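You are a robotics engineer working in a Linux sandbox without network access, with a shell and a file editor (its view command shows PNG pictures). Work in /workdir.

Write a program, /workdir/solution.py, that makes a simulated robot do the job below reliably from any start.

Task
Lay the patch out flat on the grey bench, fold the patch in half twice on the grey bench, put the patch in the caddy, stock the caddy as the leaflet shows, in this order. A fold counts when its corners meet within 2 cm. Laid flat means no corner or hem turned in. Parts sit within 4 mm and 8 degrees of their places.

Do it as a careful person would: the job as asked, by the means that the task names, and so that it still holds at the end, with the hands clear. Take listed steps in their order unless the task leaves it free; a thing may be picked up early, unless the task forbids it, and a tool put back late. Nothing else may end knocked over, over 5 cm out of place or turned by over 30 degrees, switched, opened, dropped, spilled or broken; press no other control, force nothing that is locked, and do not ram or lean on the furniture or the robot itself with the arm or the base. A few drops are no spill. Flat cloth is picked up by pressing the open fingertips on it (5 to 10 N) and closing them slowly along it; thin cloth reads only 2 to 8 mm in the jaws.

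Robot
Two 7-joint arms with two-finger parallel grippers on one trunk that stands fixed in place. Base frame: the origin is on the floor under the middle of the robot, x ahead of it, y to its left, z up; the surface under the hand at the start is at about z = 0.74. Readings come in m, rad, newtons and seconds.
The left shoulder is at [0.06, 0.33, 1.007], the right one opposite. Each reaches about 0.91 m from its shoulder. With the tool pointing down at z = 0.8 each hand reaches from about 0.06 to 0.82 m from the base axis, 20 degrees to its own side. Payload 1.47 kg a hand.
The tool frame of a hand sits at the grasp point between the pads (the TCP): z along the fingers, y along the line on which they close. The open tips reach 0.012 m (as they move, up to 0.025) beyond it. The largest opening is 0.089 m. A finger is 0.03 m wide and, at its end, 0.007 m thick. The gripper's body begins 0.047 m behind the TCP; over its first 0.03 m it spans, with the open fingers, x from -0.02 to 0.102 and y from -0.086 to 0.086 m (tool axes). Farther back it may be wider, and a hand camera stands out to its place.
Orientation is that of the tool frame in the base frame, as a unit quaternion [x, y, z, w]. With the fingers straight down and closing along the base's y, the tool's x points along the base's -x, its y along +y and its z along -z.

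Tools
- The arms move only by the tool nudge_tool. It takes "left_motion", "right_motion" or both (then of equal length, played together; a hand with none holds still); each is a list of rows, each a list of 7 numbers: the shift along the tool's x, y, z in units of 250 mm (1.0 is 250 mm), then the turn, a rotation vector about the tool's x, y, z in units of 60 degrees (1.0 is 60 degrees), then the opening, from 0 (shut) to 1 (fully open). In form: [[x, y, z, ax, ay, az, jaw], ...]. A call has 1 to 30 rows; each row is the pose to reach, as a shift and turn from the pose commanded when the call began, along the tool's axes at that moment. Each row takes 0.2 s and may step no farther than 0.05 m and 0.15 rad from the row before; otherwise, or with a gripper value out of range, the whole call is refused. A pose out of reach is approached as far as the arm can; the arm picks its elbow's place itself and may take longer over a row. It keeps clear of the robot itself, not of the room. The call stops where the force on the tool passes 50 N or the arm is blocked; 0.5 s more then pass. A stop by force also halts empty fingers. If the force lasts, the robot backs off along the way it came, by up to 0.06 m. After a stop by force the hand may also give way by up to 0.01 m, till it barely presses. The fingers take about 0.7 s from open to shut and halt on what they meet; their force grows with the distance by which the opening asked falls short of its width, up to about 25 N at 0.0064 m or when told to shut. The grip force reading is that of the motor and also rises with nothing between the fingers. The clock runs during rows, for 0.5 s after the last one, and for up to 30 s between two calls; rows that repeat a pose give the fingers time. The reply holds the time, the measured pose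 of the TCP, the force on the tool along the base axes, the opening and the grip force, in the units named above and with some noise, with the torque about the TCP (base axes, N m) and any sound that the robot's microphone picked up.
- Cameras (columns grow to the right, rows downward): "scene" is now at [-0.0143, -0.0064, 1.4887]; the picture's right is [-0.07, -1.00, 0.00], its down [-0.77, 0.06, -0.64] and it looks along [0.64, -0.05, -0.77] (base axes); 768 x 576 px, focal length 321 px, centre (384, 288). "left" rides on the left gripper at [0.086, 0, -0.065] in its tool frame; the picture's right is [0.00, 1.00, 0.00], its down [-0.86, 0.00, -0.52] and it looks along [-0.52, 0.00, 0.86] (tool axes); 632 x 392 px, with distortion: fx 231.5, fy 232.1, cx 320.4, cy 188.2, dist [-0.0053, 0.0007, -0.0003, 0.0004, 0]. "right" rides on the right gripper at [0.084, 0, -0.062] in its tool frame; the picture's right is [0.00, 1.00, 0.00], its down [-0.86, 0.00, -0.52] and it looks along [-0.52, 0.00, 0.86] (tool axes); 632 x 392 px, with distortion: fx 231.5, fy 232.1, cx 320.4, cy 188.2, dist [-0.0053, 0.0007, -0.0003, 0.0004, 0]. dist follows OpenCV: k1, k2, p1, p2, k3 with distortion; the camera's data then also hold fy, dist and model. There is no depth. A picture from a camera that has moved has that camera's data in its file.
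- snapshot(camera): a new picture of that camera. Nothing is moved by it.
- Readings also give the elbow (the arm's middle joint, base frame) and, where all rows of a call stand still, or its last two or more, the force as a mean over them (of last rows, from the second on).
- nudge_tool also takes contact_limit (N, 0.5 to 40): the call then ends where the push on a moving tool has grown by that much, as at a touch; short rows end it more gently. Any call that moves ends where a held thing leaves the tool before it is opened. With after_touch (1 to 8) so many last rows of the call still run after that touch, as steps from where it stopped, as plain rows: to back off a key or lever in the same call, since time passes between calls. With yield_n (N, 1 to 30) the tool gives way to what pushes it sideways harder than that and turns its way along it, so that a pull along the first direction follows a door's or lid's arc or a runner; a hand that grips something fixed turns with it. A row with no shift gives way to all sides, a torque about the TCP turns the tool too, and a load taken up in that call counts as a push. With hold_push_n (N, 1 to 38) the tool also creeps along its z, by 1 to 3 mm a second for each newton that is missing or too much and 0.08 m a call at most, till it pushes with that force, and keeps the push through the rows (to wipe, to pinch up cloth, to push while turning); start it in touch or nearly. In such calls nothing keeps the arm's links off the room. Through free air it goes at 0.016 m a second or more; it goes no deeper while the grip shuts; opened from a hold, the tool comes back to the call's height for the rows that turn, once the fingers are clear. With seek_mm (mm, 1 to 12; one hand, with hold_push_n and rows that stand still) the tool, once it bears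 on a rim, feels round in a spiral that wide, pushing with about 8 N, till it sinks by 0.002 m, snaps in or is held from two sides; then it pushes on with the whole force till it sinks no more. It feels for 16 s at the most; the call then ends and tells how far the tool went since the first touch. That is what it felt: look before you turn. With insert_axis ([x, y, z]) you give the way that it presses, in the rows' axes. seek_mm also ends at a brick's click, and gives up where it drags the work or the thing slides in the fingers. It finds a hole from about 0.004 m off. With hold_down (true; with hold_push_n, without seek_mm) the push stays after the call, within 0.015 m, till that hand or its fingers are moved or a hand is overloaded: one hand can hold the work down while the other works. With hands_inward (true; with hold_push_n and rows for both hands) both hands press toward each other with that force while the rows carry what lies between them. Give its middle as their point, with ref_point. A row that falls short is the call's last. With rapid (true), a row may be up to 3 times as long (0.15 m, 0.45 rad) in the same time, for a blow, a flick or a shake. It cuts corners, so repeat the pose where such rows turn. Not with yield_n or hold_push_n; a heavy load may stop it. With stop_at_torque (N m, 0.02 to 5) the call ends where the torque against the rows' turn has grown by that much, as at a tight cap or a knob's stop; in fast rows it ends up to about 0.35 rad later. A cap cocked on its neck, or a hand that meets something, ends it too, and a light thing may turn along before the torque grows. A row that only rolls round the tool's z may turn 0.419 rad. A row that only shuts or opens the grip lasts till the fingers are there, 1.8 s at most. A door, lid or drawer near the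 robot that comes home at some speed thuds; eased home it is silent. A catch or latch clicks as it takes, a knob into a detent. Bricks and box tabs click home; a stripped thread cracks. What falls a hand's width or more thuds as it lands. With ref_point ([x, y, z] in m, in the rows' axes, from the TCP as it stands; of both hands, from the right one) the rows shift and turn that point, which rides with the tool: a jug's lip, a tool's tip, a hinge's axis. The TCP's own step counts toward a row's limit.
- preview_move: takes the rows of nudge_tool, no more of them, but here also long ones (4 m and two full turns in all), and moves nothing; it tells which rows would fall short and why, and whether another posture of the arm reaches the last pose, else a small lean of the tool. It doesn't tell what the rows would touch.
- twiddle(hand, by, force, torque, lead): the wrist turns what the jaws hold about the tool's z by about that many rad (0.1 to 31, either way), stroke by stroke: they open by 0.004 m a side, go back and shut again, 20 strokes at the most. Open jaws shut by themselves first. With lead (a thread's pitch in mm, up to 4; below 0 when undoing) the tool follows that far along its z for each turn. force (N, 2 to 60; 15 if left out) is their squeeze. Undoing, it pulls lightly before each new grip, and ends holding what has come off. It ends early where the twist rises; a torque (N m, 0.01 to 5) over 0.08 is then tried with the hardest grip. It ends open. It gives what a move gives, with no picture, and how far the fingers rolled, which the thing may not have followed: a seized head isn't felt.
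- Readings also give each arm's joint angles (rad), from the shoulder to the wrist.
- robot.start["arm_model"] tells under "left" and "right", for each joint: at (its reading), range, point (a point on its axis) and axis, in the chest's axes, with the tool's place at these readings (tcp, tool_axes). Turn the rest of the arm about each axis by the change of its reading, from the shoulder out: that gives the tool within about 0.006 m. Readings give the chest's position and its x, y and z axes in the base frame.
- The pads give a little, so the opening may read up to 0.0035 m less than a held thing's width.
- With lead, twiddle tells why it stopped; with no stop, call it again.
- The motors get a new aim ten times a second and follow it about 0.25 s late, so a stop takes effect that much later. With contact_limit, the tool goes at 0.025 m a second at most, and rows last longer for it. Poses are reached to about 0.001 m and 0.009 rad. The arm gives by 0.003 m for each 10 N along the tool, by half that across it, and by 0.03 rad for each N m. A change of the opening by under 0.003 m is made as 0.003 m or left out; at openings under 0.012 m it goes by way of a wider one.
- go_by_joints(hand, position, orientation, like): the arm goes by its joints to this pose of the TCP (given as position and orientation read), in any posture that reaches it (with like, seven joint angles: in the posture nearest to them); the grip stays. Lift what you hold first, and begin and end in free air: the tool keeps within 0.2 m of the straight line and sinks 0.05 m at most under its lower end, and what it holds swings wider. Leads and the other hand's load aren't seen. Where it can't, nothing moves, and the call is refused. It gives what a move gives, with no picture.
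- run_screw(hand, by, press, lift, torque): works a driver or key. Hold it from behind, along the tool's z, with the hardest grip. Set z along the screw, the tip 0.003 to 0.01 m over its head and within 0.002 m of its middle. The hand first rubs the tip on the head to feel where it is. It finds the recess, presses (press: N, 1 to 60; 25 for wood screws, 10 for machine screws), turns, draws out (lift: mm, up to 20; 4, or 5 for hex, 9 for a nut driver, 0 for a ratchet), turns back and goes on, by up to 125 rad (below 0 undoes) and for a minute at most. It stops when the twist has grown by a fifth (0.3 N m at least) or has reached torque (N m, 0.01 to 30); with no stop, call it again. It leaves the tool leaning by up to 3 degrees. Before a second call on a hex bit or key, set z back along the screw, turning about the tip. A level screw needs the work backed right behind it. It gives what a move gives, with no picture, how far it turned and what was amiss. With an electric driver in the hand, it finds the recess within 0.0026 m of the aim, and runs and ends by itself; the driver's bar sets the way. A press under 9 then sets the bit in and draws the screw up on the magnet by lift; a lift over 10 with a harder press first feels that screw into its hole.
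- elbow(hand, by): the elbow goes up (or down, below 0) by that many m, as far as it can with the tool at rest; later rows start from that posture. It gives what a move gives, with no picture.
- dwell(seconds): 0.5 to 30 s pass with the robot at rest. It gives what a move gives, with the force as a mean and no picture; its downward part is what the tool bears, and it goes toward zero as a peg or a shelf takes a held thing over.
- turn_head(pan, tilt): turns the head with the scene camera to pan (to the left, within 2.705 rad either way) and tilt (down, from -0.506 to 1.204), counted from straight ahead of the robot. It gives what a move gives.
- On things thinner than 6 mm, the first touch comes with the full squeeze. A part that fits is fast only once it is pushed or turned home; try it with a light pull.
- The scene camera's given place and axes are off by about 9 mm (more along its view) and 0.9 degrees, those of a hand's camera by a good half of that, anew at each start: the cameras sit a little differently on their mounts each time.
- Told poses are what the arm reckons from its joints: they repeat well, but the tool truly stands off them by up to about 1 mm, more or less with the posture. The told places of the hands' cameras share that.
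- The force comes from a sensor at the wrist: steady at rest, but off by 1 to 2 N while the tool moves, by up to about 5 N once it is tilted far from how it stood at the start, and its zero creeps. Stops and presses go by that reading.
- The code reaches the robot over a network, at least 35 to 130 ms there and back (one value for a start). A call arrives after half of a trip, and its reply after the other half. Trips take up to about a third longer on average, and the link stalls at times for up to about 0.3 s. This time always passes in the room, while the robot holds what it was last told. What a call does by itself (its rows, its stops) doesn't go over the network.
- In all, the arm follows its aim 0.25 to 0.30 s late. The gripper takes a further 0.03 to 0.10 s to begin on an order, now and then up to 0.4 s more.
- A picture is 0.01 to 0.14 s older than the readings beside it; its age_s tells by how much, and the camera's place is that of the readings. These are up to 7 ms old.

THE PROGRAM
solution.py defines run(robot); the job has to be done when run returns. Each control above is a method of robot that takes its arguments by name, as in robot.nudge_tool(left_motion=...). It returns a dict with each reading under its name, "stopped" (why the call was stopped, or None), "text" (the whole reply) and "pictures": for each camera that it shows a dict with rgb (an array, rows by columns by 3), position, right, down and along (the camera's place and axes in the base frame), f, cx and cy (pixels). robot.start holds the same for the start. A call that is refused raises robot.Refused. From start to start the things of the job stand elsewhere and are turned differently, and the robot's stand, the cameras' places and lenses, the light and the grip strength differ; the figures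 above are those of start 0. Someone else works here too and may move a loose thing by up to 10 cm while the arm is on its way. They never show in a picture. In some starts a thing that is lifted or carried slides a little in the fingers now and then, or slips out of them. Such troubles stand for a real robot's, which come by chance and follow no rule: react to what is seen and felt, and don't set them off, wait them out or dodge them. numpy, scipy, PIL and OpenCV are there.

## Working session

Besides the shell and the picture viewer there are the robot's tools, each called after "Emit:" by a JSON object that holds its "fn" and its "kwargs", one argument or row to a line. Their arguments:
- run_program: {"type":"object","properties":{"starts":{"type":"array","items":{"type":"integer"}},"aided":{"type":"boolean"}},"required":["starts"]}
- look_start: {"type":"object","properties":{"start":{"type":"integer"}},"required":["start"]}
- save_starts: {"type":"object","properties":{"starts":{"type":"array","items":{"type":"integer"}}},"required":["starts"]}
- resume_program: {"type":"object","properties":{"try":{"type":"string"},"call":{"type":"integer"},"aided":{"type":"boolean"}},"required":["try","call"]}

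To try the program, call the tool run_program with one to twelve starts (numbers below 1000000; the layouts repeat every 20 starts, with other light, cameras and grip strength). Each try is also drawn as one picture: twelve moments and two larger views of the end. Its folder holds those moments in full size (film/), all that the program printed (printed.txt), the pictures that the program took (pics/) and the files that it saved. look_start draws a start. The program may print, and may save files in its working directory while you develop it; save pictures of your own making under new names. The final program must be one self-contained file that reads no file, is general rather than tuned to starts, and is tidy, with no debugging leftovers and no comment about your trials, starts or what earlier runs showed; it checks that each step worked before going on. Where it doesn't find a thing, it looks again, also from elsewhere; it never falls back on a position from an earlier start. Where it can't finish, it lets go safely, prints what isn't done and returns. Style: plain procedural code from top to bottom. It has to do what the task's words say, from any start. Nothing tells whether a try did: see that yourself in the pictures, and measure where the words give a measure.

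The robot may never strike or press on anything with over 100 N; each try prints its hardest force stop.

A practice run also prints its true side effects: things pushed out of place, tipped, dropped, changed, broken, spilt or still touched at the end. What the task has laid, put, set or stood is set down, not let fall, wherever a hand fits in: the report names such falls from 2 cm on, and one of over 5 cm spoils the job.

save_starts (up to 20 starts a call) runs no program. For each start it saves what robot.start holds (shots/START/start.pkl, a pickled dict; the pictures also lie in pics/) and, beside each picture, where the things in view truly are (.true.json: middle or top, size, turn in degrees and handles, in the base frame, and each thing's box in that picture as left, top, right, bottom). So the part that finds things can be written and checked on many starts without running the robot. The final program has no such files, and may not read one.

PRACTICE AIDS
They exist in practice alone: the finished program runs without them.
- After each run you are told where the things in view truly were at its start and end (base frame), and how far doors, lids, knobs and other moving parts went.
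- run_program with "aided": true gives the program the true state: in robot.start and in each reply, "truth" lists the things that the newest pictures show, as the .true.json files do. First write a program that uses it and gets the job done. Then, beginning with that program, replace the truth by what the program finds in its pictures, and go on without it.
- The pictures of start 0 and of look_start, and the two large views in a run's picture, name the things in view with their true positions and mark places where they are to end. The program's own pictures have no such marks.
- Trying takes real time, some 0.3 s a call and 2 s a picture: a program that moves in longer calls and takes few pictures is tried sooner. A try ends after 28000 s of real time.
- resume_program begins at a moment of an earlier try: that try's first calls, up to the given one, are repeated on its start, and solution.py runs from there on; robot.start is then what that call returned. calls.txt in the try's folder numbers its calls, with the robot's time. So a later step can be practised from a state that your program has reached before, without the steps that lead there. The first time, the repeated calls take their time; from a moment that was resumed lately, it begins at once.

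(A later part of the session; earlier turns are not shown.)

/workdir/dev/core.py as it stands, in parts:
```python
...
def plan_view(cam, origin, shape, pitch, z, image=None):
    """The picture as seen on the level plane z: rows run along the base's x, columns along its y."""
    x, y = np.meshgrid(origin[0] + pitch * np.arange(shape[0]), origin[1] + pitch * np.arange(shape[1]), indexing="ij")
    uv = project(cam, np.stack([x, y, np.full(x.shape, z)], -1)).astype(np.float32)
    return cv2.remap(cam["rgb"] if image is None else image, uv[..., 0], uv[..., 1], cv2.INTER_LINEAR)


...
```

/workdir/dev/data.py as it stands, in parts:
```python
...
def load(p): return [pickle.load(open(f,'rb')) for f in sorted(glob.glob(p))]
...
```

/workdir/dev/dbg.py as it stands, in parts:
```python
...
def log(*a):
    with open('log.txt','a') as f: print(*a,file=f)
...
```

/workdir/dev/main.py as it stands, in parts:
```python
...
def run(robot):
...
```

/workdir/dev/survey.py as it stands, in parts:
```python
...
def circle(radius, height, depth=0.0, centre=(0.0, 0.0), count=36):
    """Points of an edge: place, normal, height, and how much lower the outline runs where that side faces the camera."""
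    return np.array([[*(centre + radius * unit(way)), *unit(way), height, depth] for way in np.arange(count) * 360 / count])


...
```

```bash
cd /workdir; cat dev/seq.py dev/km.py; grep -hE "^(ACTION|WIPE|FLAT|STAGE|APEX|STRETCH)" runs/052_start170/log.txt | sed -E 's/0\.0*//g; s/  +/ /g; s/STRETCH ([0-9]{3}).*/S\1/' | uniq | cut -c1-100 | awk '/^FLAT/{printf "\n%s", $0; next} {printf " | %s", $0}' | cut -c1-170
```

```text
import glob,subprocess,sys
# seq.py run n scale starts...
run,n,sc=sys.argv[1],int(sys.argv[2]),sys.argv[3]; first=0
if sys.argv[4].startswith('+'): first=int(sys.argv[4]); del sys.argv[4]
fs=[]
for s in sys.argv[4:]:
    a=sorted(glob.glob(f'/workdir/runs/{run}_start{s}/k*see.pkl'))[first:]
    fs+=(a+[a[-1]]*n)[:n]
subprocess.run(['python3','/workdir/dev/km.py','/tmp/m.png',str(n),sc,'crop=150,0,470,290']+fs)
import sys,glob,pickle,re,numpy as np,cv2,os
sys.path.insert(0,'/workdir/dev')
from core import project
# usage: km.py out cols scale [crop=l,t,r,b] files...
out,cols,sc=sys.argv[1],int(sys.argv[2]),float(sys.argv[3]); fs=sys.argv[4:]
crop=(0,0,632,392)
if fs[0].startswith('crop='): crop=tuple(map(int,fs[0][5:].split(',')));fs=fs[1:]
w,h=int((crop[2]-crop[0])*sc),int((crop[3]-crop[1])*sc)
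W=np.zeros((((len(fs)+cols-1)//cols)*h,cols*w,3),np.uint8)
for i,f in enumerate(fs):
    d=pickle.load(open(f,'rb'));cam=d['cam'];im=cam['rgb'].copy()
    off=np.array([68,40]) if im.shape[0]==576 else np.array([0,0])
    im=im[off[1]:off[1]+392,off[0]:off[0]+632][crop[1]:crop[3],crop[0]:crop[2]]
    im=cv2.resize(im,(w,h),interpolation=cv2.INTER_CUBIC if sc>1 else cv2.INTER_AREA)
    txt=re.search(r'start(\d+)',f).group(1)+' '+os.path.basename(f)[1:-4]
    for t in d['truth'] or []:
        if t['name']=='patch':
            txt+=' %.2f'%t['lies_open']
            for k,uv in enumerate((project(cam,t['own_corners'])-off-crop[:2])*sc):
                if np.abs(uv).max()<5000:
                    cv2.circle(im,tuple(int(v) for v in uv),2,(255,0,0),-1);cv2.putText(im,str(k),(int(uv[0])+3,int(uv[1])-3),0,0.4,(255,255,0),1)
    cv2.putText(im,txt,(3,12),0,0.45,(0,0,0),3);cv2.putText(im,txt,(3,12),0,0.45,(255,255,0),1)
    W[(i//cols)*h:(i//cols+1)*h,(i%cols)*w:(i%cols+1)*w]=im
cv2.imwrite(out,W[...,::-1])

FLAT? area 225 [95 209 102 195] [28 31 4 53] [ 1. 26. 2 1.] 23 [105 138 143 134] | ACTION 0 hang None 36 | APEX None
FLAT? area 335 [337 13 285 48] [82 29 5 6] [ 1. 1. 1. 27.] 33 [141 2 136 222] | ACTION 1 edge False 36 | S234
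FLAT? area 527 [159 282 183 298] [59 54 9 58] [ 5. 1. 1. 29.] 51 [116 278 158 25 ] | ACTION 2 edge False 36 | S223
FLAT? area 588 [305 159 271 23 ] [6 39 52 7] [ 2. 1. 1. 2] 57 [116 315 243 246] | ACTION 3 edge True 36 | S228
FLAT? area 992 [323 3 321 278] [23 9 8 1 ] [1. 1. 1. 7.] 96 [31 275 326 308] | WIPE
FLAT? area 1012 [282 327 309 327] [7 21 7 3] [1. 1. 1. 7.] 97 [313 285 333 314] | ACTION 4 edge True 36 | S229
FLAT? area 1009 [321 289 325 305] [11 19 8 6] [1. 1. 1. 1.] 97 [329 315 332 284] | WIPE
FLAT? area 1007 [329 29 328 306] [6 11 12 4] [1. 1. 1. 1.] 97 [332 315 335 287] | STAGE flat 359.0 97 | S294 | STAGE strip 416.0 | STAGE AGAIN 0
FLAT? area 269 [154 169 153 161] [11 4 5 4] [ 1. 11. 7. 7.] 26 [21 15 5 1 ] | ACTION 0 hang None 36 | APEX None
FLAT? area 233 [177 107 21 59] [18 49 44 73] [11. 1. 5. 1.] 23 [13 66 12 86] | ACTION 1 hang None 36 | APEX None
FLAT? area 279 [162 105 193 155] [46 15 45 1 ] [11. 1. 2. 11.] 27 [24 105 17 117] | ACTION 2 hang None 36 | APEX None
FLAT? area 293 [17 125 18 15 ] [31 8 35 12] [11. 2. 1. 9.] 28 [24 78 2 104] | ACTION 3 hang None 36 | APEX None
FLAT? area 444 [283 168 216 155] [31 8 2 52] [23. 13. 2. 16.] 44 [27 28 94 248] | ACTION 4 edge False 36 | S215
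FLAT? area 378 [181 264 147 193] [62 13 12 82] [ 8. 34. 9. 16.] 37 [79 26 21 251] | ACTION 5 edge False 36 | S302
FLAT? area 472 [228 372 124 203] [118 15 3 104] [ 1. 21. 1. 17.] 47 [291 215 262 257] | ACTION 6 edge False 36
FLAT? area 177 [193 104 12 87] [24 17 41 48] [ 1. 11. 1. 14.] 18 [104 16 123 73] | ACTION 7 hang None 46 | APEX None
FLAT? area 324 [196 197 193 88] [52 3 9 8 ] [ 1. -2. 25. 1.] 33 [132 102 172 178] | ACTION 8 hang None 36 | APEX None
FLAT? area 293 [242 177 224 71] [5 5 41 56] [28. 1. 7. 5.] 29 [77 85 228 185] | ACTION 9 hang None 36 | APEX None
FLAT? area 332 [239 212 208 68] [116 35 11 23] [18. 1. 6. 6.] 33 [82 67 235 188] | ACTION 10 hang None 36 | APEX None
FLAT? area 291 [254 164 226 89] [56 15 1 4 ] [ 6. 3. 17. 17.] 29 [222 61 192 101] | ACTION 11 edge False 36 | S232
FLAT? area 309 [126 258 69 259] [29 39 64 33] [ 3. 1. 2 1.] 3 [275 44 255 8 ] | ACTION 12 edge False 36 | S222
FLAT? area 449 [221 277 52 304] [11 5 8 8 ] [1. 1. 9. 4.] 44 [287 45 298 17 ] | ACTION 13 edge False 36 | S270
FLAT? area 460 [204 298 53 308] [1 15 1 68] [ 1. 1. 11. 5.] 45 [307 34 283 164] | ACTION 14 edge False 36 | S240
FLAT? area 479 [205 332 132 212] [74 15 26 84] [1. 1. 5. 1.] 47 [307 128 295 187] | ACTION 15 hang None 36 | APEX None
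FLAT? area 298 [379 58 346 4 ] [49 72 31 47] [1. 1. 7. 1.] 31 [249 135 127 266] | ACTION 16 edge False 36 | S278
FLAT? area 701 [263 205 285 284] [35 3 93 6] [ 3. 19. 4. 9.] 68 [252 26 203 21 ] | ACTION 17 edge True 36 | S201
FLAT? area 911 [287 305 327 261] [18 33 3 28] [1 17. 1. 1] 88 [322 243 273 296] | ACTION 18 edge True 36 | S223
FLAT? area 900 [287 285 282 315] [21 8 39 18] [ 2. 18. 1. 4.] 87 [312 289 279 277] | ACTION 19 edge True 46 | S202
FLAT? area 883 [291 284 294 285] [22 4 14 14] [ 6. 17. 2. 5.] 85 [245 292 264 293] | ACTION 20 edge True 36 | S216
FLAT? area 988 [327 265 318 307] [4 25 24 8] [ 5. 17. 1. 1.] 95 [324 25 319 312] | WIPE
FLAT? area 997 [327 287 321 304] [3 18 9 12] [ 7. 17. 6. 1.] 96 [322 286 327 311] | ACTION 21 edge True 36 | S271
FLAT? area 982 [307 313 278 326] [7 1 26 11] [ 1. 13. 5. 1.] 95 [314 27 332 311] | WIPE
FLAT? area 987 [311 314 286 321] [6 9 24 8] [ 1. 12. 6. 1.] 95 [316 277 327 314] | ACTION 22 edge True 36 | S242
FLAT? area 1006 [318 299 324 287] [6 15 6 23] [ 2. 12. 6. 1.] 97 [319 28 317 298] | WIPE
FLAT? area 1003 [324 296 323 287] [5 16 6 23] [ 2. 12. 4. 1.] 96 [321 278 319 297] | ACTION 23 edge True 36 | S214
FLAT? area 1002 [285 32 295 325] [26 7 17 5] [ 1. 11. 1. 1.] 96 [321 277 322 294] | WIPE
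FLAT? area 1001 [286 321 305 325] [21 7 7 5] [ 1. 11. 1. 1.] 96 [322 279 331 313] | ACTION 24 edge True 36 | S202
FLAT? area 984 [329 267 329 306] [5 18 25 6] [1. 5. 1. 1.] 95 [325 246 331 314] | WIPE
FLAT? area 1015 [329 292 327 307] [4 18 5 6] [1. 5. 1. 1.] 98 [325 29 336 314] | ACTION 25 edge True 36 | S259
FLAT? area 952 [308 312 276 328] [6 6 39 6] [1. 8. 1. 1.] 92 [307 271 335 315] | STAGE end 1686.2 False ['eyelet tin', 'needle case', 'twine spool', 'beeswax block', 'pol
```

```bash
cd /workdir; python3 - <<'E'
import glob,subprocess
a=sorted(glob.glob('runs/052_start170/k*see.pkl'))
print(len(a))
subprocess.run(['python3','dev/km.py','/tmp/m.png','7','0.8','crop=170,10,470,280']+a[:42])
E
```

```text
43
```

View /tmp/m.png

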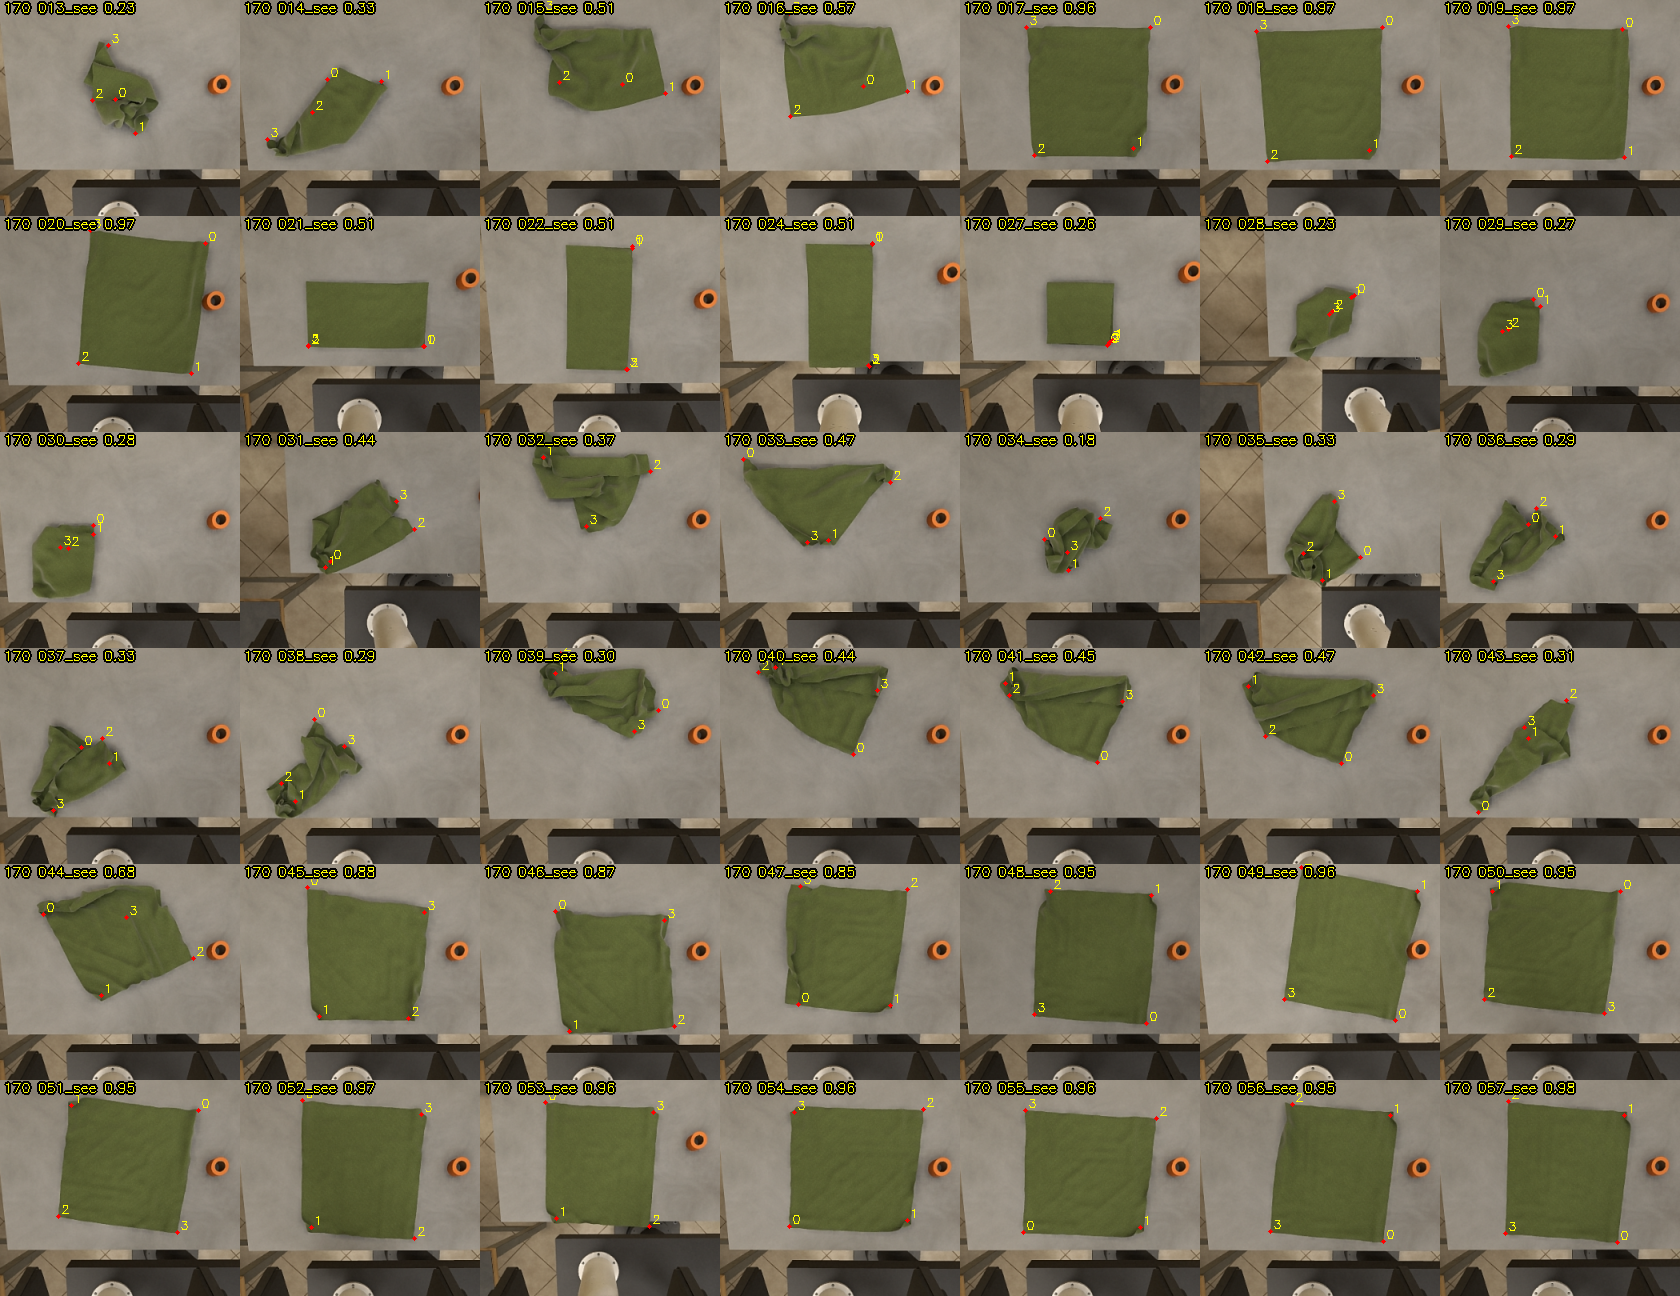

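```bash
cd /workdir; cat > dev/zoom.py <<'E'
import sys,glob,pickle,re,numpy as np,cv2,os
sys.path.insert(0,'/workdir/dev')
from core import plan_view
# zoom.py run start first last : the four true corners of each picture, rotated so that the corner points up-left
run,s,a,b=sys.argv[1:5]; T=[]
for f in sorted(glob.glob(f'/workdir/runs/{run}_start{s}/k*see.pkl')):
    n=int(os.path.basename(f)[1:4])
    if not int(a)<=n<=int(b): continue
    d=pickle.load(open(f,'rb')); t=[t for t in d['truth'] if t['name']=='patch'][0]; col=[]
    for k,c in enumerate(t['own_corners']):
        im=plan_view(d['cam'],np.array(c[:2])-.05,(125,125),.0008,.743)[::-1,::-1].copy()
        im=np.clip(im.astype(float)*1.7-30,0,255).astype(np.uint8)
        cv2.circle(im,(62,62),1,(255,0,0),-1); cv2.putText(im,'%d c%d z%d'%(n,k,round(1000*c[2]-740)),(2,10),0,.4,(255,255,0),1); col.append(im)
    T.append(np.vstack(col))
cv2.imwrite('/tmp/m.png',np.hstack(T)[...,::-1])
E
python3 dev/zoom.py 052 170 45 58; for s in 163 172 179; do echo; echo == $s; grep -hE "^(ACTION|WIPE|FLAT|STAGE|APEX|STRETCH|PIC [0-9]+ see)" runs/052_start$s/log.txt | sed -E 's/0\.0*//g; s/  +/ /g; s/STRETCH ([0-9]{3}).*/S\1/; s/PIC ([0-9]+) see.*/P\1/; s/APEX None//; s/ACTION//; s/FLAT\? area//' | uniq | cut -c1-100 | awk '/^P/{printf "\n%s", $0; next} {printf " |%s", $0}' | sed -E 's/\[[0-9 ]+\] \[/[/' | cut -c1-130; done
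```

```text
== 163

P13 | 233 [41 39 7 62] [ 1. 24. 24. 11.] 24 [93 113 15 131] | 0 hang None 36 |
P14 | 354 [68 31 57 47] [ 1. 3. 1. 19.] 36 [209 24 103 102] | 1 edge False 36 |S265
P15 | 462 [97 114 29 13] [11. 5. 1. 3.] 45 [224 17 256 214] | 2 edge False 36 |S230
P16 | 451 [108 28 11 89] [1 5. 1. 6.] 44 [233 173 26 216] | 3 edge False 36 |S227
P17 | 448 [109 32 8 83] [1 5. 1. 5.] 44 [235 178 254 214] | 4 hang None 36 |
P18 | 385 [75 85 2 33] [ 4. 18. 1. 12.] 38 [143 58 267 228] | 5 edge False 36 |S213
P19 | 488 [29 23 156 27] [1. 9. 1. 9.] 47 [237 149 309 276] | 6 edge True 36 |S203
P20 | 705 [14 57 3 13] [1. 2. 1. 5.] 69 [228 256 202 272] | 7 edge True 36 |S202
P21 | 932 [13 21 7 52] [1. 1. 1. 8.] 9 [229 276 328 28 ] | 8 edge True 36 |S257
P22 | 996 [8 13 24 7] [1. 1. 1. 3.] 96 [332 311 32 293] |WIPE
P23 | 1004 [9 17 4 5] [1. 1. 1. 6.] 97 [331 314 325 303] | 9 edge True 36 |S215
P24 | 1012 [8 7 12 7] [1. 1. 1. 5.] 98 [333 314 324 309] |WIPE
P25 | 1022 [7 7 1 4] [1. 1. 1. 6.] 99 [334 316 333 309] |STAGE flat 524.3 99 |S294
P26
P27 |STAGE strip 579.1
P29
P32 |STAGE square 627.0
P34 |STAGE tray 689.6 |STAGE end 987.0 True []

== 172

P13 | 246 [85 38 2 25] [ 1. 22. 52. 1.] 25 [107 121 165 155] | 0 hang None 36 |
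P14 | 338 [59 65 11 19] [ 1. 2. 25. 1.] 35 [206 191 206 176] | 1 edge False 36 |S300
P15 | 503 [29 11 17 19] [13. 2. 7. 3.] 49 [267 181 283 307] | 2 edge True 36 |S231
P16 | 1015 [12 7 1 5] [6. 1. 1. 1.] 98 [327 316 329 308] |WIPE
P17 | 1019 [15 6 8 5] [ 5. 1. 1. -8.] 98 [331 316 332 307] | 3 edge True 36 |S242
P18 | 1028 [1 4 8 3] [6. 1. 1. 1.] 99 [333 315 334 309] |WIPE
P19 | 1023 [9 4 8 5] [6. 1. 1. 1.] 99 [332 317 335 311] |STAGE flat 325.2 99 |S317
P20
P21 |STAGE strip 383
P23
P26 |STAGE AGAIN 0 | 263 [11 3 6 1 ] [5. 6. 7. 1.] 26 [18 2 6 17] | 0 hang None 36 |
P27 | 262 [7 58 41 52] [11. 1. 1. 6.] 26 [141 25 107 17] | 1 hang None 36 |
P28 | 240 [28 29 48 25] [1 1 3. 3.] 24 [106 2 83 31] | 2 hang None 36 |
P29 | 292 [54 32 29 35] [27. 12. 1. 26.] 3 [215 5 253 21] | 3 hang None 36 |
P30 | 472 [12 51 68 143] [ 3. 15. 2. 15.] 46 [122 74 287 238] | 4 edge False 36 |S251
P31 | 346 [88 79 15 18] [ 1. 1. 1. 15.] 35 [206 57 267 101] | 5 edge False 36 |S224
P32 | 565 [8 39 53 66] [ 1. 1. 1. 13.] 55 [268 217 245 77] | 6 edge True 36 |S190
P33 | 818 [13 5 39 29] [1. 1. 1. 6.] 79 [334 236 253 236] | 7 edge True 36 |S257
P34 | 1005 [18 7 2 7] [1. 1. 1. 1.] 97 [316 294 323 311] |WIPE
P35 | 998 [6 18 4 19] [1. 1. 1. 1.] 96 [318 301 322 312] | 8 edge True 36 |S241
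P36 | 1018 [9 8 13 5] [1. 1. 1. 1.] 99 [332 311 324 31 ] |WIPE
P37 | 1011 [16 6 11 5] [1. 1. 1. 1.] 98 [321 3 331 311] | 9 edge True 36 |S257
P38 | 1015 [13 6 12 7] [1. 1. 1. 1.] 99 [329 31 333 307] |WIPE
P39 | 1019 [11 4 9 4] [1. 1. 1. 1.] 99 [332 307 334 313] |STAGE flat 944.7 99 |S315
P40
P41 |STAGE strip 997.2
P43
P46 |STAGE square 1043.7
P48
P49 |STAGE tray 1121.1 |STAGE end 1352.9 True []

== 179

P13 | 263 [37 3 21 63] [ 1. 1 38. 1.] 27 [107 168 141 155] | 0 hang None 36 |
P14 | 358 [31 19 63 58] [1. 1. 1. 2.] 36 [186 197 78 123] | 1 edge False 36 |S276
P15 | 457 [14 22 15 4] [1. 2. 1. 1.] 43 [209 24 226 224] | 2 edge True 36
P16 | 199 [32 25 22 24] [ 1. 16. 1. 1.] 2 [7 36 201 111] | 3 hang None 46 |
P17 | 331 [1 28 1 47] [ 1. 28. 1. 1.] 33 [19 34 22 65] | 4 edge False 36 |S204
P18 | 386 [5 12 6 47] [ 2. 12. 2. 1.] 38 [213 15 161 112] | 5 edge False 36 |S197
P19 | 452 [58 22 32 48] [2. 6. 1. 1.] 44 [21 53 2 73] | 6 edge False 36 |S247
P20 | 521 [41 52 23 21] [ 3. 1 2. 1.] 5 [235 76 17 57] | 7 edge False 36 |S244
P21 | 543 [4 11 21 13] [ 4. 16. 2. 1] 52 [226 82 238 115] | 8 edge False 36 |S218
P22 | 722 [56 29 34 15] [ 1. 12. 31. 5.] 7 [266 226 248 202] | 9 edge True 36 |S255
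P23 | 878 [35 21 23 5] [ 1. 1. 8. 15.] 85 [314 205 313 256] | 10 edge True 36 |S243
P24 | 992 [7 8 17 15] [ 1. 2. 5. 14.] 95 [323 31 326 273] |WIPE
P25 | 1013 [5 5 17 15] [ 1. 1. 3. 15.] 98 [328 315 33 278] | 11 edge True 36 |S242
P26 | 1011 [13 7 23 11] [ 1. 1. 1. 14.] 96 [311 276 331 298] |WIPE
P27 | 1023 [6 12 6 22] [ 1. 1. 4. 13.] 98 [317 283 334 307] | 12 edge True 36 |S246
P28 | 1022 [8 11 13 6] [1. 1. 1. 3.] 98 [334 312 33 307] |WIPE
P29 | 1027 [5 1 6 8] [1. 1. 1. 2.] 99 [335 311 329 314] |STAGE flat 699.8 99 |S315
P30
P31 |STAGE strip 755.4
P33
P36 |STAGE AGAIN 0 | 267 [5 15 7 12] [12. 3. 2. 2.] 27 [17 3 17 31] | 0 hang None 36 |
P37 | 279 [43 29 43 64] [ 7. 15. 1. 6.] 28 [153 56 126 2 ] | 1 hang None 36 |
P38 | 387 [51 5 22 15] [17. 4. 3. 39.] 37 [175 59 252 46] | 2 edge False 36 |S176
P39 | 477 [15 67 126 18] [18. 24. 2. 1.] 46 [289 202 245 43] | 3 edge True 36 |S282
P40 | 636 [143 23 5 62] [14. 1 4. 4.] 62 [303 288 327 72] | 4 edge True 36 |S216
P41 | 996 [15 15 5 1 ] [14. 6. 3. 1.] 95 [315 288 33 288] |WIPE
P42 | 1012 [9 15 4 5] [13. 1 4. 1.] 98 [324 288 333 302] | 5 edge True 36 |S260
P43 | 1002 [7 3 25 6] [3. 9. 3. 1.] 96 [319 278 334 312] |WIPE
P44 | 1011 [8 3 18 5] [ 5. 1 4. 1.] 97 [322 286 335 311] | 6 edge True 36 |S242
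P45 | 1019 [4 9 2 19] [ 7. 11. 3. 1.] 98 [322 287 335 305] |WIPE
P46 | 995 [4 1 3 29] [ 6. 15. 3. 1.] 96 [326 275 335 308] | 7 edge True 36 |S229
P47 | 1016 [24 5 14 4] [ 6. 15. 5. 1.] 97 [326 287 332 306] |WIPE
P48 | 1020 [18 4 9 4] [ 5. 16. 6. 1.] 98 [329 291 332 313] | 8 edge True 36 |S228
P49 | 1015 [6 14 5 11] [ 5. 1 3. 1.] 96 [322 292 33 31 ] |WIPE
P50 | 1015 [3 13 4 11] [ 7. 1 3. 1.] 98 [324 293 334 31 ] |STAGE flat 1418.8 98 |S296
P51 |STAGE AGAIN 1 | 521 [5 4 2 6] [12. 1. 1. 3.] 51 [13 311 4 314] | 0 hang None 36 |
P52 | 288 [32 19 2 27] [ 1. 14. 1. 1.] 29 [39 209 9 208] | 1 edge False 36 |S206
P53 | 290 [35 4 12 26] [1. 1. 3. 1.] 29 [12 21 51 225] | 2 edge False 36 |S196
P54 | 275 [43 8 6 35] [1 2. 1. 1.] 28 [2 223 14 213] | 3 hang None 36 |
P55 | 203 [25 17 6 49] [ 8. 11. 5. 5.] 21 [25 192 15 193] | 4 edge False 36 |S202
P56 | 312 [7 47 64 37] [5. 1. 1. 1.] 31 [27 176 12 185] | 5 edge False 36 |S196
P57 | 237 [25 28 83 18] [24. 1. 1. 24.] 25 [104 217 86 99] | 6 hang None 36 |
P58 | 285 [3 2 53 7 ] [12. 14. 12. 1.] 28 [82 208 84 8 ] | 7 edge False 36 |S236
P59 | 493 [91 59 1 15] [21. 13. 3. 2.] 48 [24 226 4 223] | 8 edge True 36 |S240
P60 | 936 [21 12 24 2 ] [1 1 23. 1.] 9 [3 251 317 279] | 9 edge True 36 |S229
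P61 | 991 [19 1 13 15] [1 1 19. 1.] 95 [301 285 329 301] |WIPE
P62 | 1009 [15 9 9 9] [1 1 2 1.] 95 [316 285 329 307] | 10 edge True 36 |S257
P63 | 1009 [16 4 15 13] [1 1 8. 1.] 97 [315 296 318 295] |WIPE
P64 | 1015 [15 4 13 9] [ 7. 1 11. 1.] 97 [319 296 322 3 ] | 11 edge True 36 |S228
P65 | 1017 [11 7 14 3] [8. 8. 8. 1.] 98 [317 295 329 305] |WIPE
P66 | 1024 [7 16 3 11] [8. 8. 6. 1.] 98 [319 297 326 305] | 12 edge True 36 |S246
P67 | 1016 [8 9 8 13] [ 1. 11. 6. 1.] 97 [319 295 33 311] |WIPE
P68 | 1023 [4 9 5 1 ] [ 1. 13. 8. 1.] 98 [325 3 329 311] |STAGE flat 2143.5 98 |S317
P69
P70 |STAGE strip 2201.1
P72
P73
P76 |STAGE square 2259.0
P78 |STAGE tray 2323.1 |STAGE end 2622 True []
```

View /tmp/m.png

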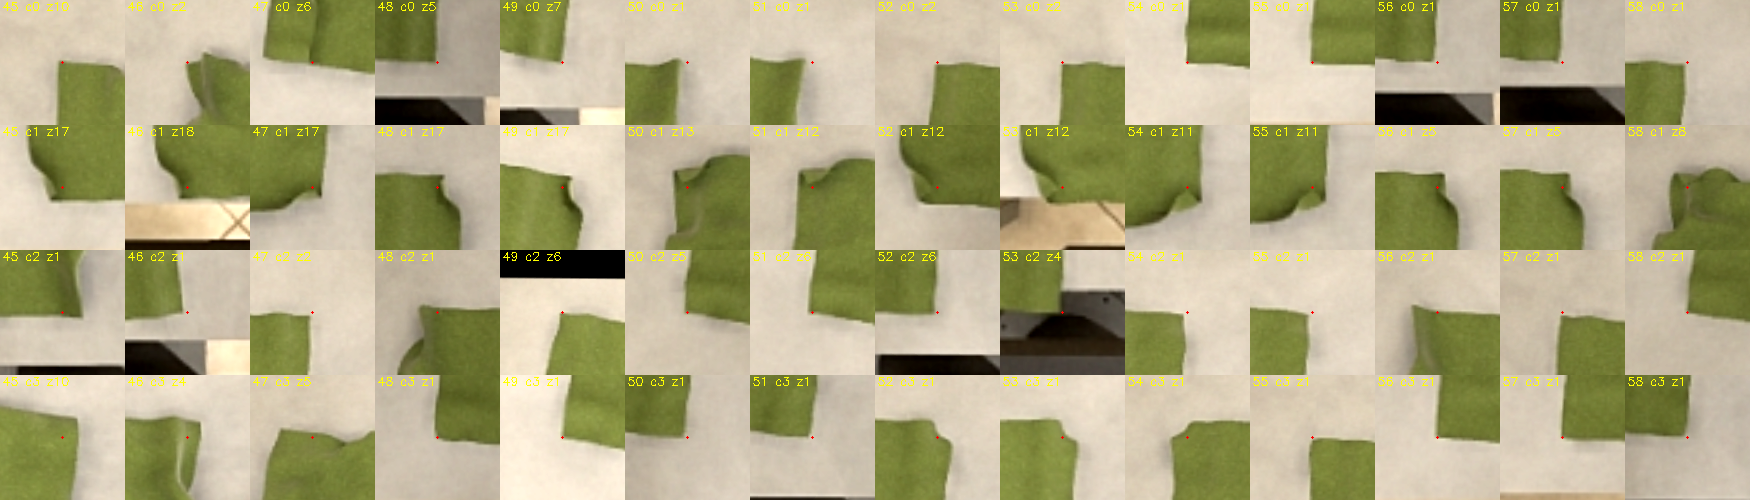

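```bash
cd /workdir; cat > dev/phase.py <<'E'
import sys,glob,re,ast,numpy as np
np.set_printoptions(precision=1,suppress=True,linewidth=200)
def rel(l): return np.array([[0,0,0]]+ast.literal_eval(l[l.index('[['):l.index(']]')+2]))
for r in sys.argv[1:]:
  for d in sorted(glob.glob('/workdir/runs/%s_*'%r)):
    order=None
    for l in open(d+'/log.txt'):
        if l.startswith('FOLD1'):
            c=np.array(ast.literal_eval(l[l.index('[['):])); bottom=set(np.argsort(c[:,0])[2:]); order=None
        if l.startswith('GAPS turned'):
            c=rel(l); held=set(np.argsort(c[:,0])[:2]); free={0,1,2,3}-held
            try: order=[(free-bottom).pop(),(free&bottom).pop(),(held&bottom).pop(),(held-bottom).pop()]
            except KeyError: order=None; continue
            out='%s %3.0f T%s'%(d.split('/')[-1][:12].replace('start',''),np.linalg.norm(c[order[0]]-c[order[3]]),c[order[1]]-c[order[0]])
        if not order: continue
        if l.startswith('GATHER scoop') and out: out+=' '+l.split()[3][3:]
        if l.startswith('GAPS hang'): c=rel(l); out+=' H%s'%(c[order[1]]-c[order[0]]); out+=' H14%s'%(c[order[0]]-c[order[3]])
        if l.startswith('GAPS true'): c=np.round(1000*np.array(ast.literal_eval(l[l.index('[['):l.index(']]')+2]))).astype(int); out+=' S%s'%(c[order[1]]-c[order[0]])
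        if l.startswith('GAPS fold2'): c=rel(l); print(out,'F%s'%(c[order[1]]-c[order[0]]),'z',l.split()[-1]); out=''
E
python3 dev/phase.py 046 052
```

```text
046_0 314 T[ 0  0 -1] 027 075 H[-4 -8 -1] H14[   7    0 -285] S[-2  2  1] F[-4  2  1] z 0.756
046_1 313 T[ 4 -1 -2] 025 025 H[ -7  -4 -10] H14[  14   24 -283] S[-10   9  -1] F[-10   9   1] z 0.757
046_13 328 T[21 23 -1] 023 027 H[ 13  50 -20] H14[  35    0 -293] S[-29  41  -3] F[-31  41  -1] z 0.774
046_14 314 T[-11   1  -2] 02 027 H[ 49  67 -30] H14[ -13    5 -290] S[-24  80   0] F[-28  80   0] z 0.766
046_14 309 T[ 2 -2 -6] 027 032 H[-2 11 -9] H14[  32   -1 -274] S[-7 11  1] F[-9 10  1] z 0.766
046_16 334 T[ 0  0 -6] 023 023 H[-29   3  -6] H14[  44   20 -304] S[-4  4  3] F[-6  4  2] z 0.759
046_19 300 T[ 1 -1 -2] 036 036 H[ 2  3 -3] H14[   6   45 -297] S[-3  4  0] F[-3  3  1] z 0.764
046_2 330 T[ 4 -1 -2] 024 029 H[-19  11 -11] H14[  20   15 -302] S[-11  11   4] F[-10  12   1] z 0.759
046_3 308 T[  9  -6 -20] 03 03 H[-20   1 -18] H14[  36  -17 -263] S[-9  7  1] F[-11   9   1] z 0.761
046_4 333 T[ 1 -1 -4] 029 029 H[-7 -1 -5] H14[  19   20 -307] S[-4  4  5] F[-6  3  3] z 0.761
046_5 309 T[ 1 -1 -3] 034 08 H[-6 -6 -3] H14[  11   -1 -279] S[-2  2  3] F[-2  3  2] z 0.756
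046_6 310 T[ 0  1 -1] 087 081 H[-8 -8  2] H14[  -1   16 -293] S[-1  6  2] F[-2  5  1] z 0.761
052_163 313 T[-2 -2 -1] 03 022 H[10  6 -7] H14[  17    6 -285] S[-9 12 -7] S[-9 12 -7] F[-9 12 -6] z 0.762
052_167 311 T[ 2 -1 -1] 027 023 H[-24  11  58] H14[  11    5 -291] S[-1  1  1] S[-1  1  1] F[-3  2  1] z 0.755
052_168 310 T[ 0  2 -3] 028 028 H[-4  8 -6] H14[   8   -3 -281] S[-6 13  8] S[-5 14  8] F[-7  8  3] z 0.759
052_169 308 T[ 4  1 -3] 028 024 H[-16   2  -8] H14[  25    0 -276] S[-6  6  8] S[-6  5  8] F[-6  5  2] z 0.756
052_170 311 T[ 4 -1 -1] 028 025 H[  7   0 -16] H14[   4    8 -282] S[-13   9 -14] S[-12   9 -14] F[-14  12 -10] z 0.763
052_171 307 T[ 3 -1 -5] 027 023 H[-17   2  -7] H14[  16    3 -284] S[-9  8  3] S[-9  8  3] F[-10   8   1] z 0.756
052_172 333 T[ 2  0 -2] 028 028 H[ -4   8 -11] H14[  15    3 -303] S[-11  11   6] S[-11  12   6] F[-12  11   4] z 0.762
052_172 328 T[ 9 -3 -1] 028 036 H[  9   5 -19] H14[  22   -1 -293] S[-17   6  -9] S[-17   6  -9] F[-15   9  -4] z 0.76
052_173 312 T[-4  0 -5] 027 027 H[-5 10 -2] H14[  22    8 -292] S[-2 11  9] S[-2 11  9] F[-2 10  2] z 0.759
052_175 328 T[-3  1  0] 029 023 H[-22  14  -3] H14[  12   -5 -304] S[-6 12  3] S[-6 12  3] F[-5 12 -1] z 0.762
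052_177 309 T[ 1 -2 -4] 029 024 H[-11   4  -6] H14[  14    2 -283] S[-7  6  5] S[-7  6  5] F[-7  6  1] z 0.76
052_178 330 T[-2 -2  0] 028 028 H[-5 -4 -3] H14[   3   14 -308] S[1 2 1] S[1 2 1] F[-2  3  0] z 0.759
052_179 329 T[-2 -1 -1] 032 032 H[ 11   1 -15] H14[   6    5 -299] S[-16  24  -9] S[-15  23  -9] F[-17  24 -10] z 0.769
052_179 322 T[ 6 -4 -1] 028 024 H[  6   1 -17] H14[  17   13 -296] S[-16   5 -10] S[-16   5 -10] F[-15  10  -8] z 0.759
```

```bash
cd /workdir; python3 - <<'E'
import glob,re,ast,collections,numpy as np
D=collections.defaultdict(list)
for f in glob.glob('runs/05[12]_*/log.txt'):
    for l in open(f):
        m=re.match(r"SEAT ([a-z ]+) \[ *(\S+) +(\S+) *\] (\S+) (\S+) (.*)",l)
        if m:
            t=ast.literal_eval(m[6]); 
            if t is None: seated=False
            else: seated = abs(t['foot_top_z'][0]-(.764 if 'tape' in m[1] else .746))<.002 and t['tilt']<12 and t['centre'][1]<-.2 and 0.53<t['centre'][0]<.66 and np.hypot(float(m[2]),float(m[3]))<.1
            D[m[1],seated].append((float(m[4]),float(m[5]),np.hypot(float(m[2]),float(m[3]))))
for k in sorted(D):
    v=np.array(D[k]); print(k,len(v),'clear',np.sort(v[:,0])[[0,1,-2,-1]],'shown',np.sort(v[:,1])[[0,1,-2,-1]],'dist',np.sort(v[:,2])[[0,-2,-1]].round(4))
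E
grep -h "SEEK" runs/052_*/log.txt | cut -c1-80; grep -h -B12 RESURVEY runs/052_start163/log.txt runs/052_start179/log.txt | grep -v "^PIC" | cut -c1-200
```

```text
('beeswax block', False) 36 clear [0.35 0.36 0.61 0.68] shown [0.   0.   0.89 0.89] dist [0.0006 0.0047 0.0049]
('beeswax block', np.True_) 14 clear [0.57 0.59 0.69 0.71] shown [0.86 0.88 0.89 0.9 ] dist [0.     0.0018 0.0025]
('eyelet tin', False) 69 clear [0.34 0.34 0.48 0.49] shown [0. 0. 0. 0.] dist [0.008  0.0098 0.0105]
('eyelet tin', np.True_) 17 clear [0.48 0.48 0.55 0.58] shown [0.85 0.88 0.98 0.99] dist [0.0002 0.0016 0.0019]
('needle case', False) 45 clear [0.35 0.36 0.44 0.45] shown [0. 0. 0. 0.] dist [0.0067 0.0105 0.0106]
('needle case', np.True_) 17 clear [0.55 0.6  0.67 0.67] shown [0.71 0.79 0.91 0.92] dist [0.0002 0.0015 0.0017]
('patch tape roll', False) 23 clear [0.33 0.33 0.42 0.42] shown [0. 0. 0. 0.] dist [0.0015 0.0037 0.004 ]
('patch tape roll', np.True_) 19 clear [0.7  0.71 0.79 0.79] shown [0.57 0.6  0.64 0.67] dist [0.0003 0.0015 0.0016]
('pole splint', False) 65 clear [0.37 0.37 0.46 0.46] shown [0. 0. 0. 0.] dist [0.0049 0.0082 0.0095]
('pole splint', np.True_) 15 clear [0.79 0.8  0.83 0.84] shown [0.19 0.2  0.3  0.32] dist [0.0004 0.0013 0.0018]
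('seam sealer bottle', False) 58 clear [0.32 0.32 0.56 0.57] shown [0. 0. 0. 0.] dist [0.0013 0.0042 0.0057]
('seam sealer bottle', np.True_) 16 clear [0.67 0.67 0.71 0.71] shown [0.37 0.37 0.41 0.41] dist [0.0002 0.0013 0.0021]
('twine spool', False) 33 clear [0.23 0.23 0.28 0.3 ] shown [0.   0.   0.04 0.04] dist [0.0009 0.0094 0.01  ]
('twine spool', np.True_) 19 clear [0.7  0.71 0.79 0.8 ] shown [0.94 0.95 0.95 0.95] dist [0.0003 0.002  0.0022]
SEEK twine spool foot 0.0058 [ 0.0013 -0.0004]
SEEK pole splint foot -0.0012 [0.002  0.0071]
SEEK needle case foot 0.0040 [0.0007 0.0005]
SEEK beeswax block foot 0.0057 [ 0.0008 -0.0002]
SEEK pole splint foot 0.0059 [ 0.0007 -0.    ]
CADDY [ 0.5265 -0.4766 -1.0639] 0.63
SEAT patch tape roll [ 0.0021 -0.0004] 0.39 0.0 {'name': 'patch tape roll', 'centre': [0.525, -0.31, 0.755], 'size': [0.044, 0.044, 0.03], 'yaw': -32.0, 'tilt': 0, 'foot_top_z': [0.74, 0.77]}
SOCKET [-0.0007  0.0003  0.    ] 0.51
 885.8 ( 3693)  r [0.5047, -0.2337, 0.9384] [-88.0, 0.0, -0.0] F[0.0, 0.2, -0.5] w0.0888 g0.0 q[0.2, -0.0, 0.0, 2.2, -0.0, 1.0, 1.7]
 887.0 ( 3695)  r [0.5067, -0.2321, 0.9396] [-88.0, -0.0, -0.0] F[-0.3, 0.2, -0.4] w0.0888 g0.0 q[0.2, -0.0, 0.0, 2.1, 0.0, 1.0, 1.7]
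 889.6 ( 3699)  r [0.6389, -0.5189, 0.8855] [-91.0, 0.0, 0.0] F[-0.4, 0.1, -0.2] w0.0888 g0.1 q[-0.2, 0.5, -0.2, 1.5, 0.1, 1.1, 1.2]
CADDY [ 0.5262 -0.4767 -1.0909] 0.63
SEAT patch tape roll [ 0.0016 -0.003 ] 0.36 0.0 {'name': 'patch tape roll', 'centre': [0.525, -0.31, 0.755], 'size': [0.044, 0.044, 0.03], 'yaw': -32.0, 'tilt': 0, 'foot_top_z': [0.74, 0.77]}
SOCKET [-0.0003 -0.0001  0.    ] 0.51
RESURVEY patch tape roll 1
--
GRIP 0.028 0.028 23.8 [-0.4, -0.2, -0.1]
2424.8 ( 8738)  r [0.558, -0.1256, 0.8847] [-20.0, -0.0, 0.0] F[-0.2, -0.1, -0.5] w0.028 g23.2 q[0.6, 0.3, -0.2, 1.9, 0.1, 1.0, 0.7]
2427.4 ( 8742) stopped in row 11 (right hand): the held thing left the tool; the commanded pose is now the measured one r [0.6093, -0.3143, 0.8861] [-64.0, 0.0, -0.0] F[-0.5, -0.3, -0.2] w0.0178 g0.1 
DOWN beeswax block foot 0.0962 [-0.5, -0.3, -0.2] [0.1, -0.04, -0.01]
2428.6 ( 8743)  r [0.6091, -0.3141, 0.8858] [-64.0, 0.0, -0.0] F[-0.7, -0.4, -0.2] w0.0403 g0.1 q[0.4, 0.4, -0.4, 1.8, 0.2, 1.0, 1.0]
2430.4 ( 8745)  r [0.6103, -0.3143, 0.8854] [-64.0, 0.0, -0.0] F[-0.3, -0.4, -0.2] w0.0889 g0.0 q[0.4, 0.4, -0.4, 1.8, 0.2, 1.0, 1.0]
2432.2 ( 8747)  r [0.6377, -0.4265, 0.8845] [-90.0, 0.0, 0.0] F[-0.4, -0.4, 0.0] w0.0889 g0.0 q[0.2, 0.5, -0.5, 1.7, 0.3, 1.0, 1.2]
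  MOVED beeswax block [ 0.56  -0.124  0.761] [ 0.599 -0.277  0.761] 0 125.0
CADDY [ 0.5252 -0.4292 -0.1504] 0.68
SEAT beeswax block [-0.0004 -0.0049] 0.39 0.02 {'name': 'beeswax block', 'centre': [0.599, -0.277, 0.761], 'size': [0.02, 0.028, 0.042], 'yaw': 125.0, 'tilt': 0, 'foot_top_z': [0.74, 0.782]}
SOCKET [ 0.0001 -0.0007  0.    ] 0.77
RESURVEY beeswax block 1
```

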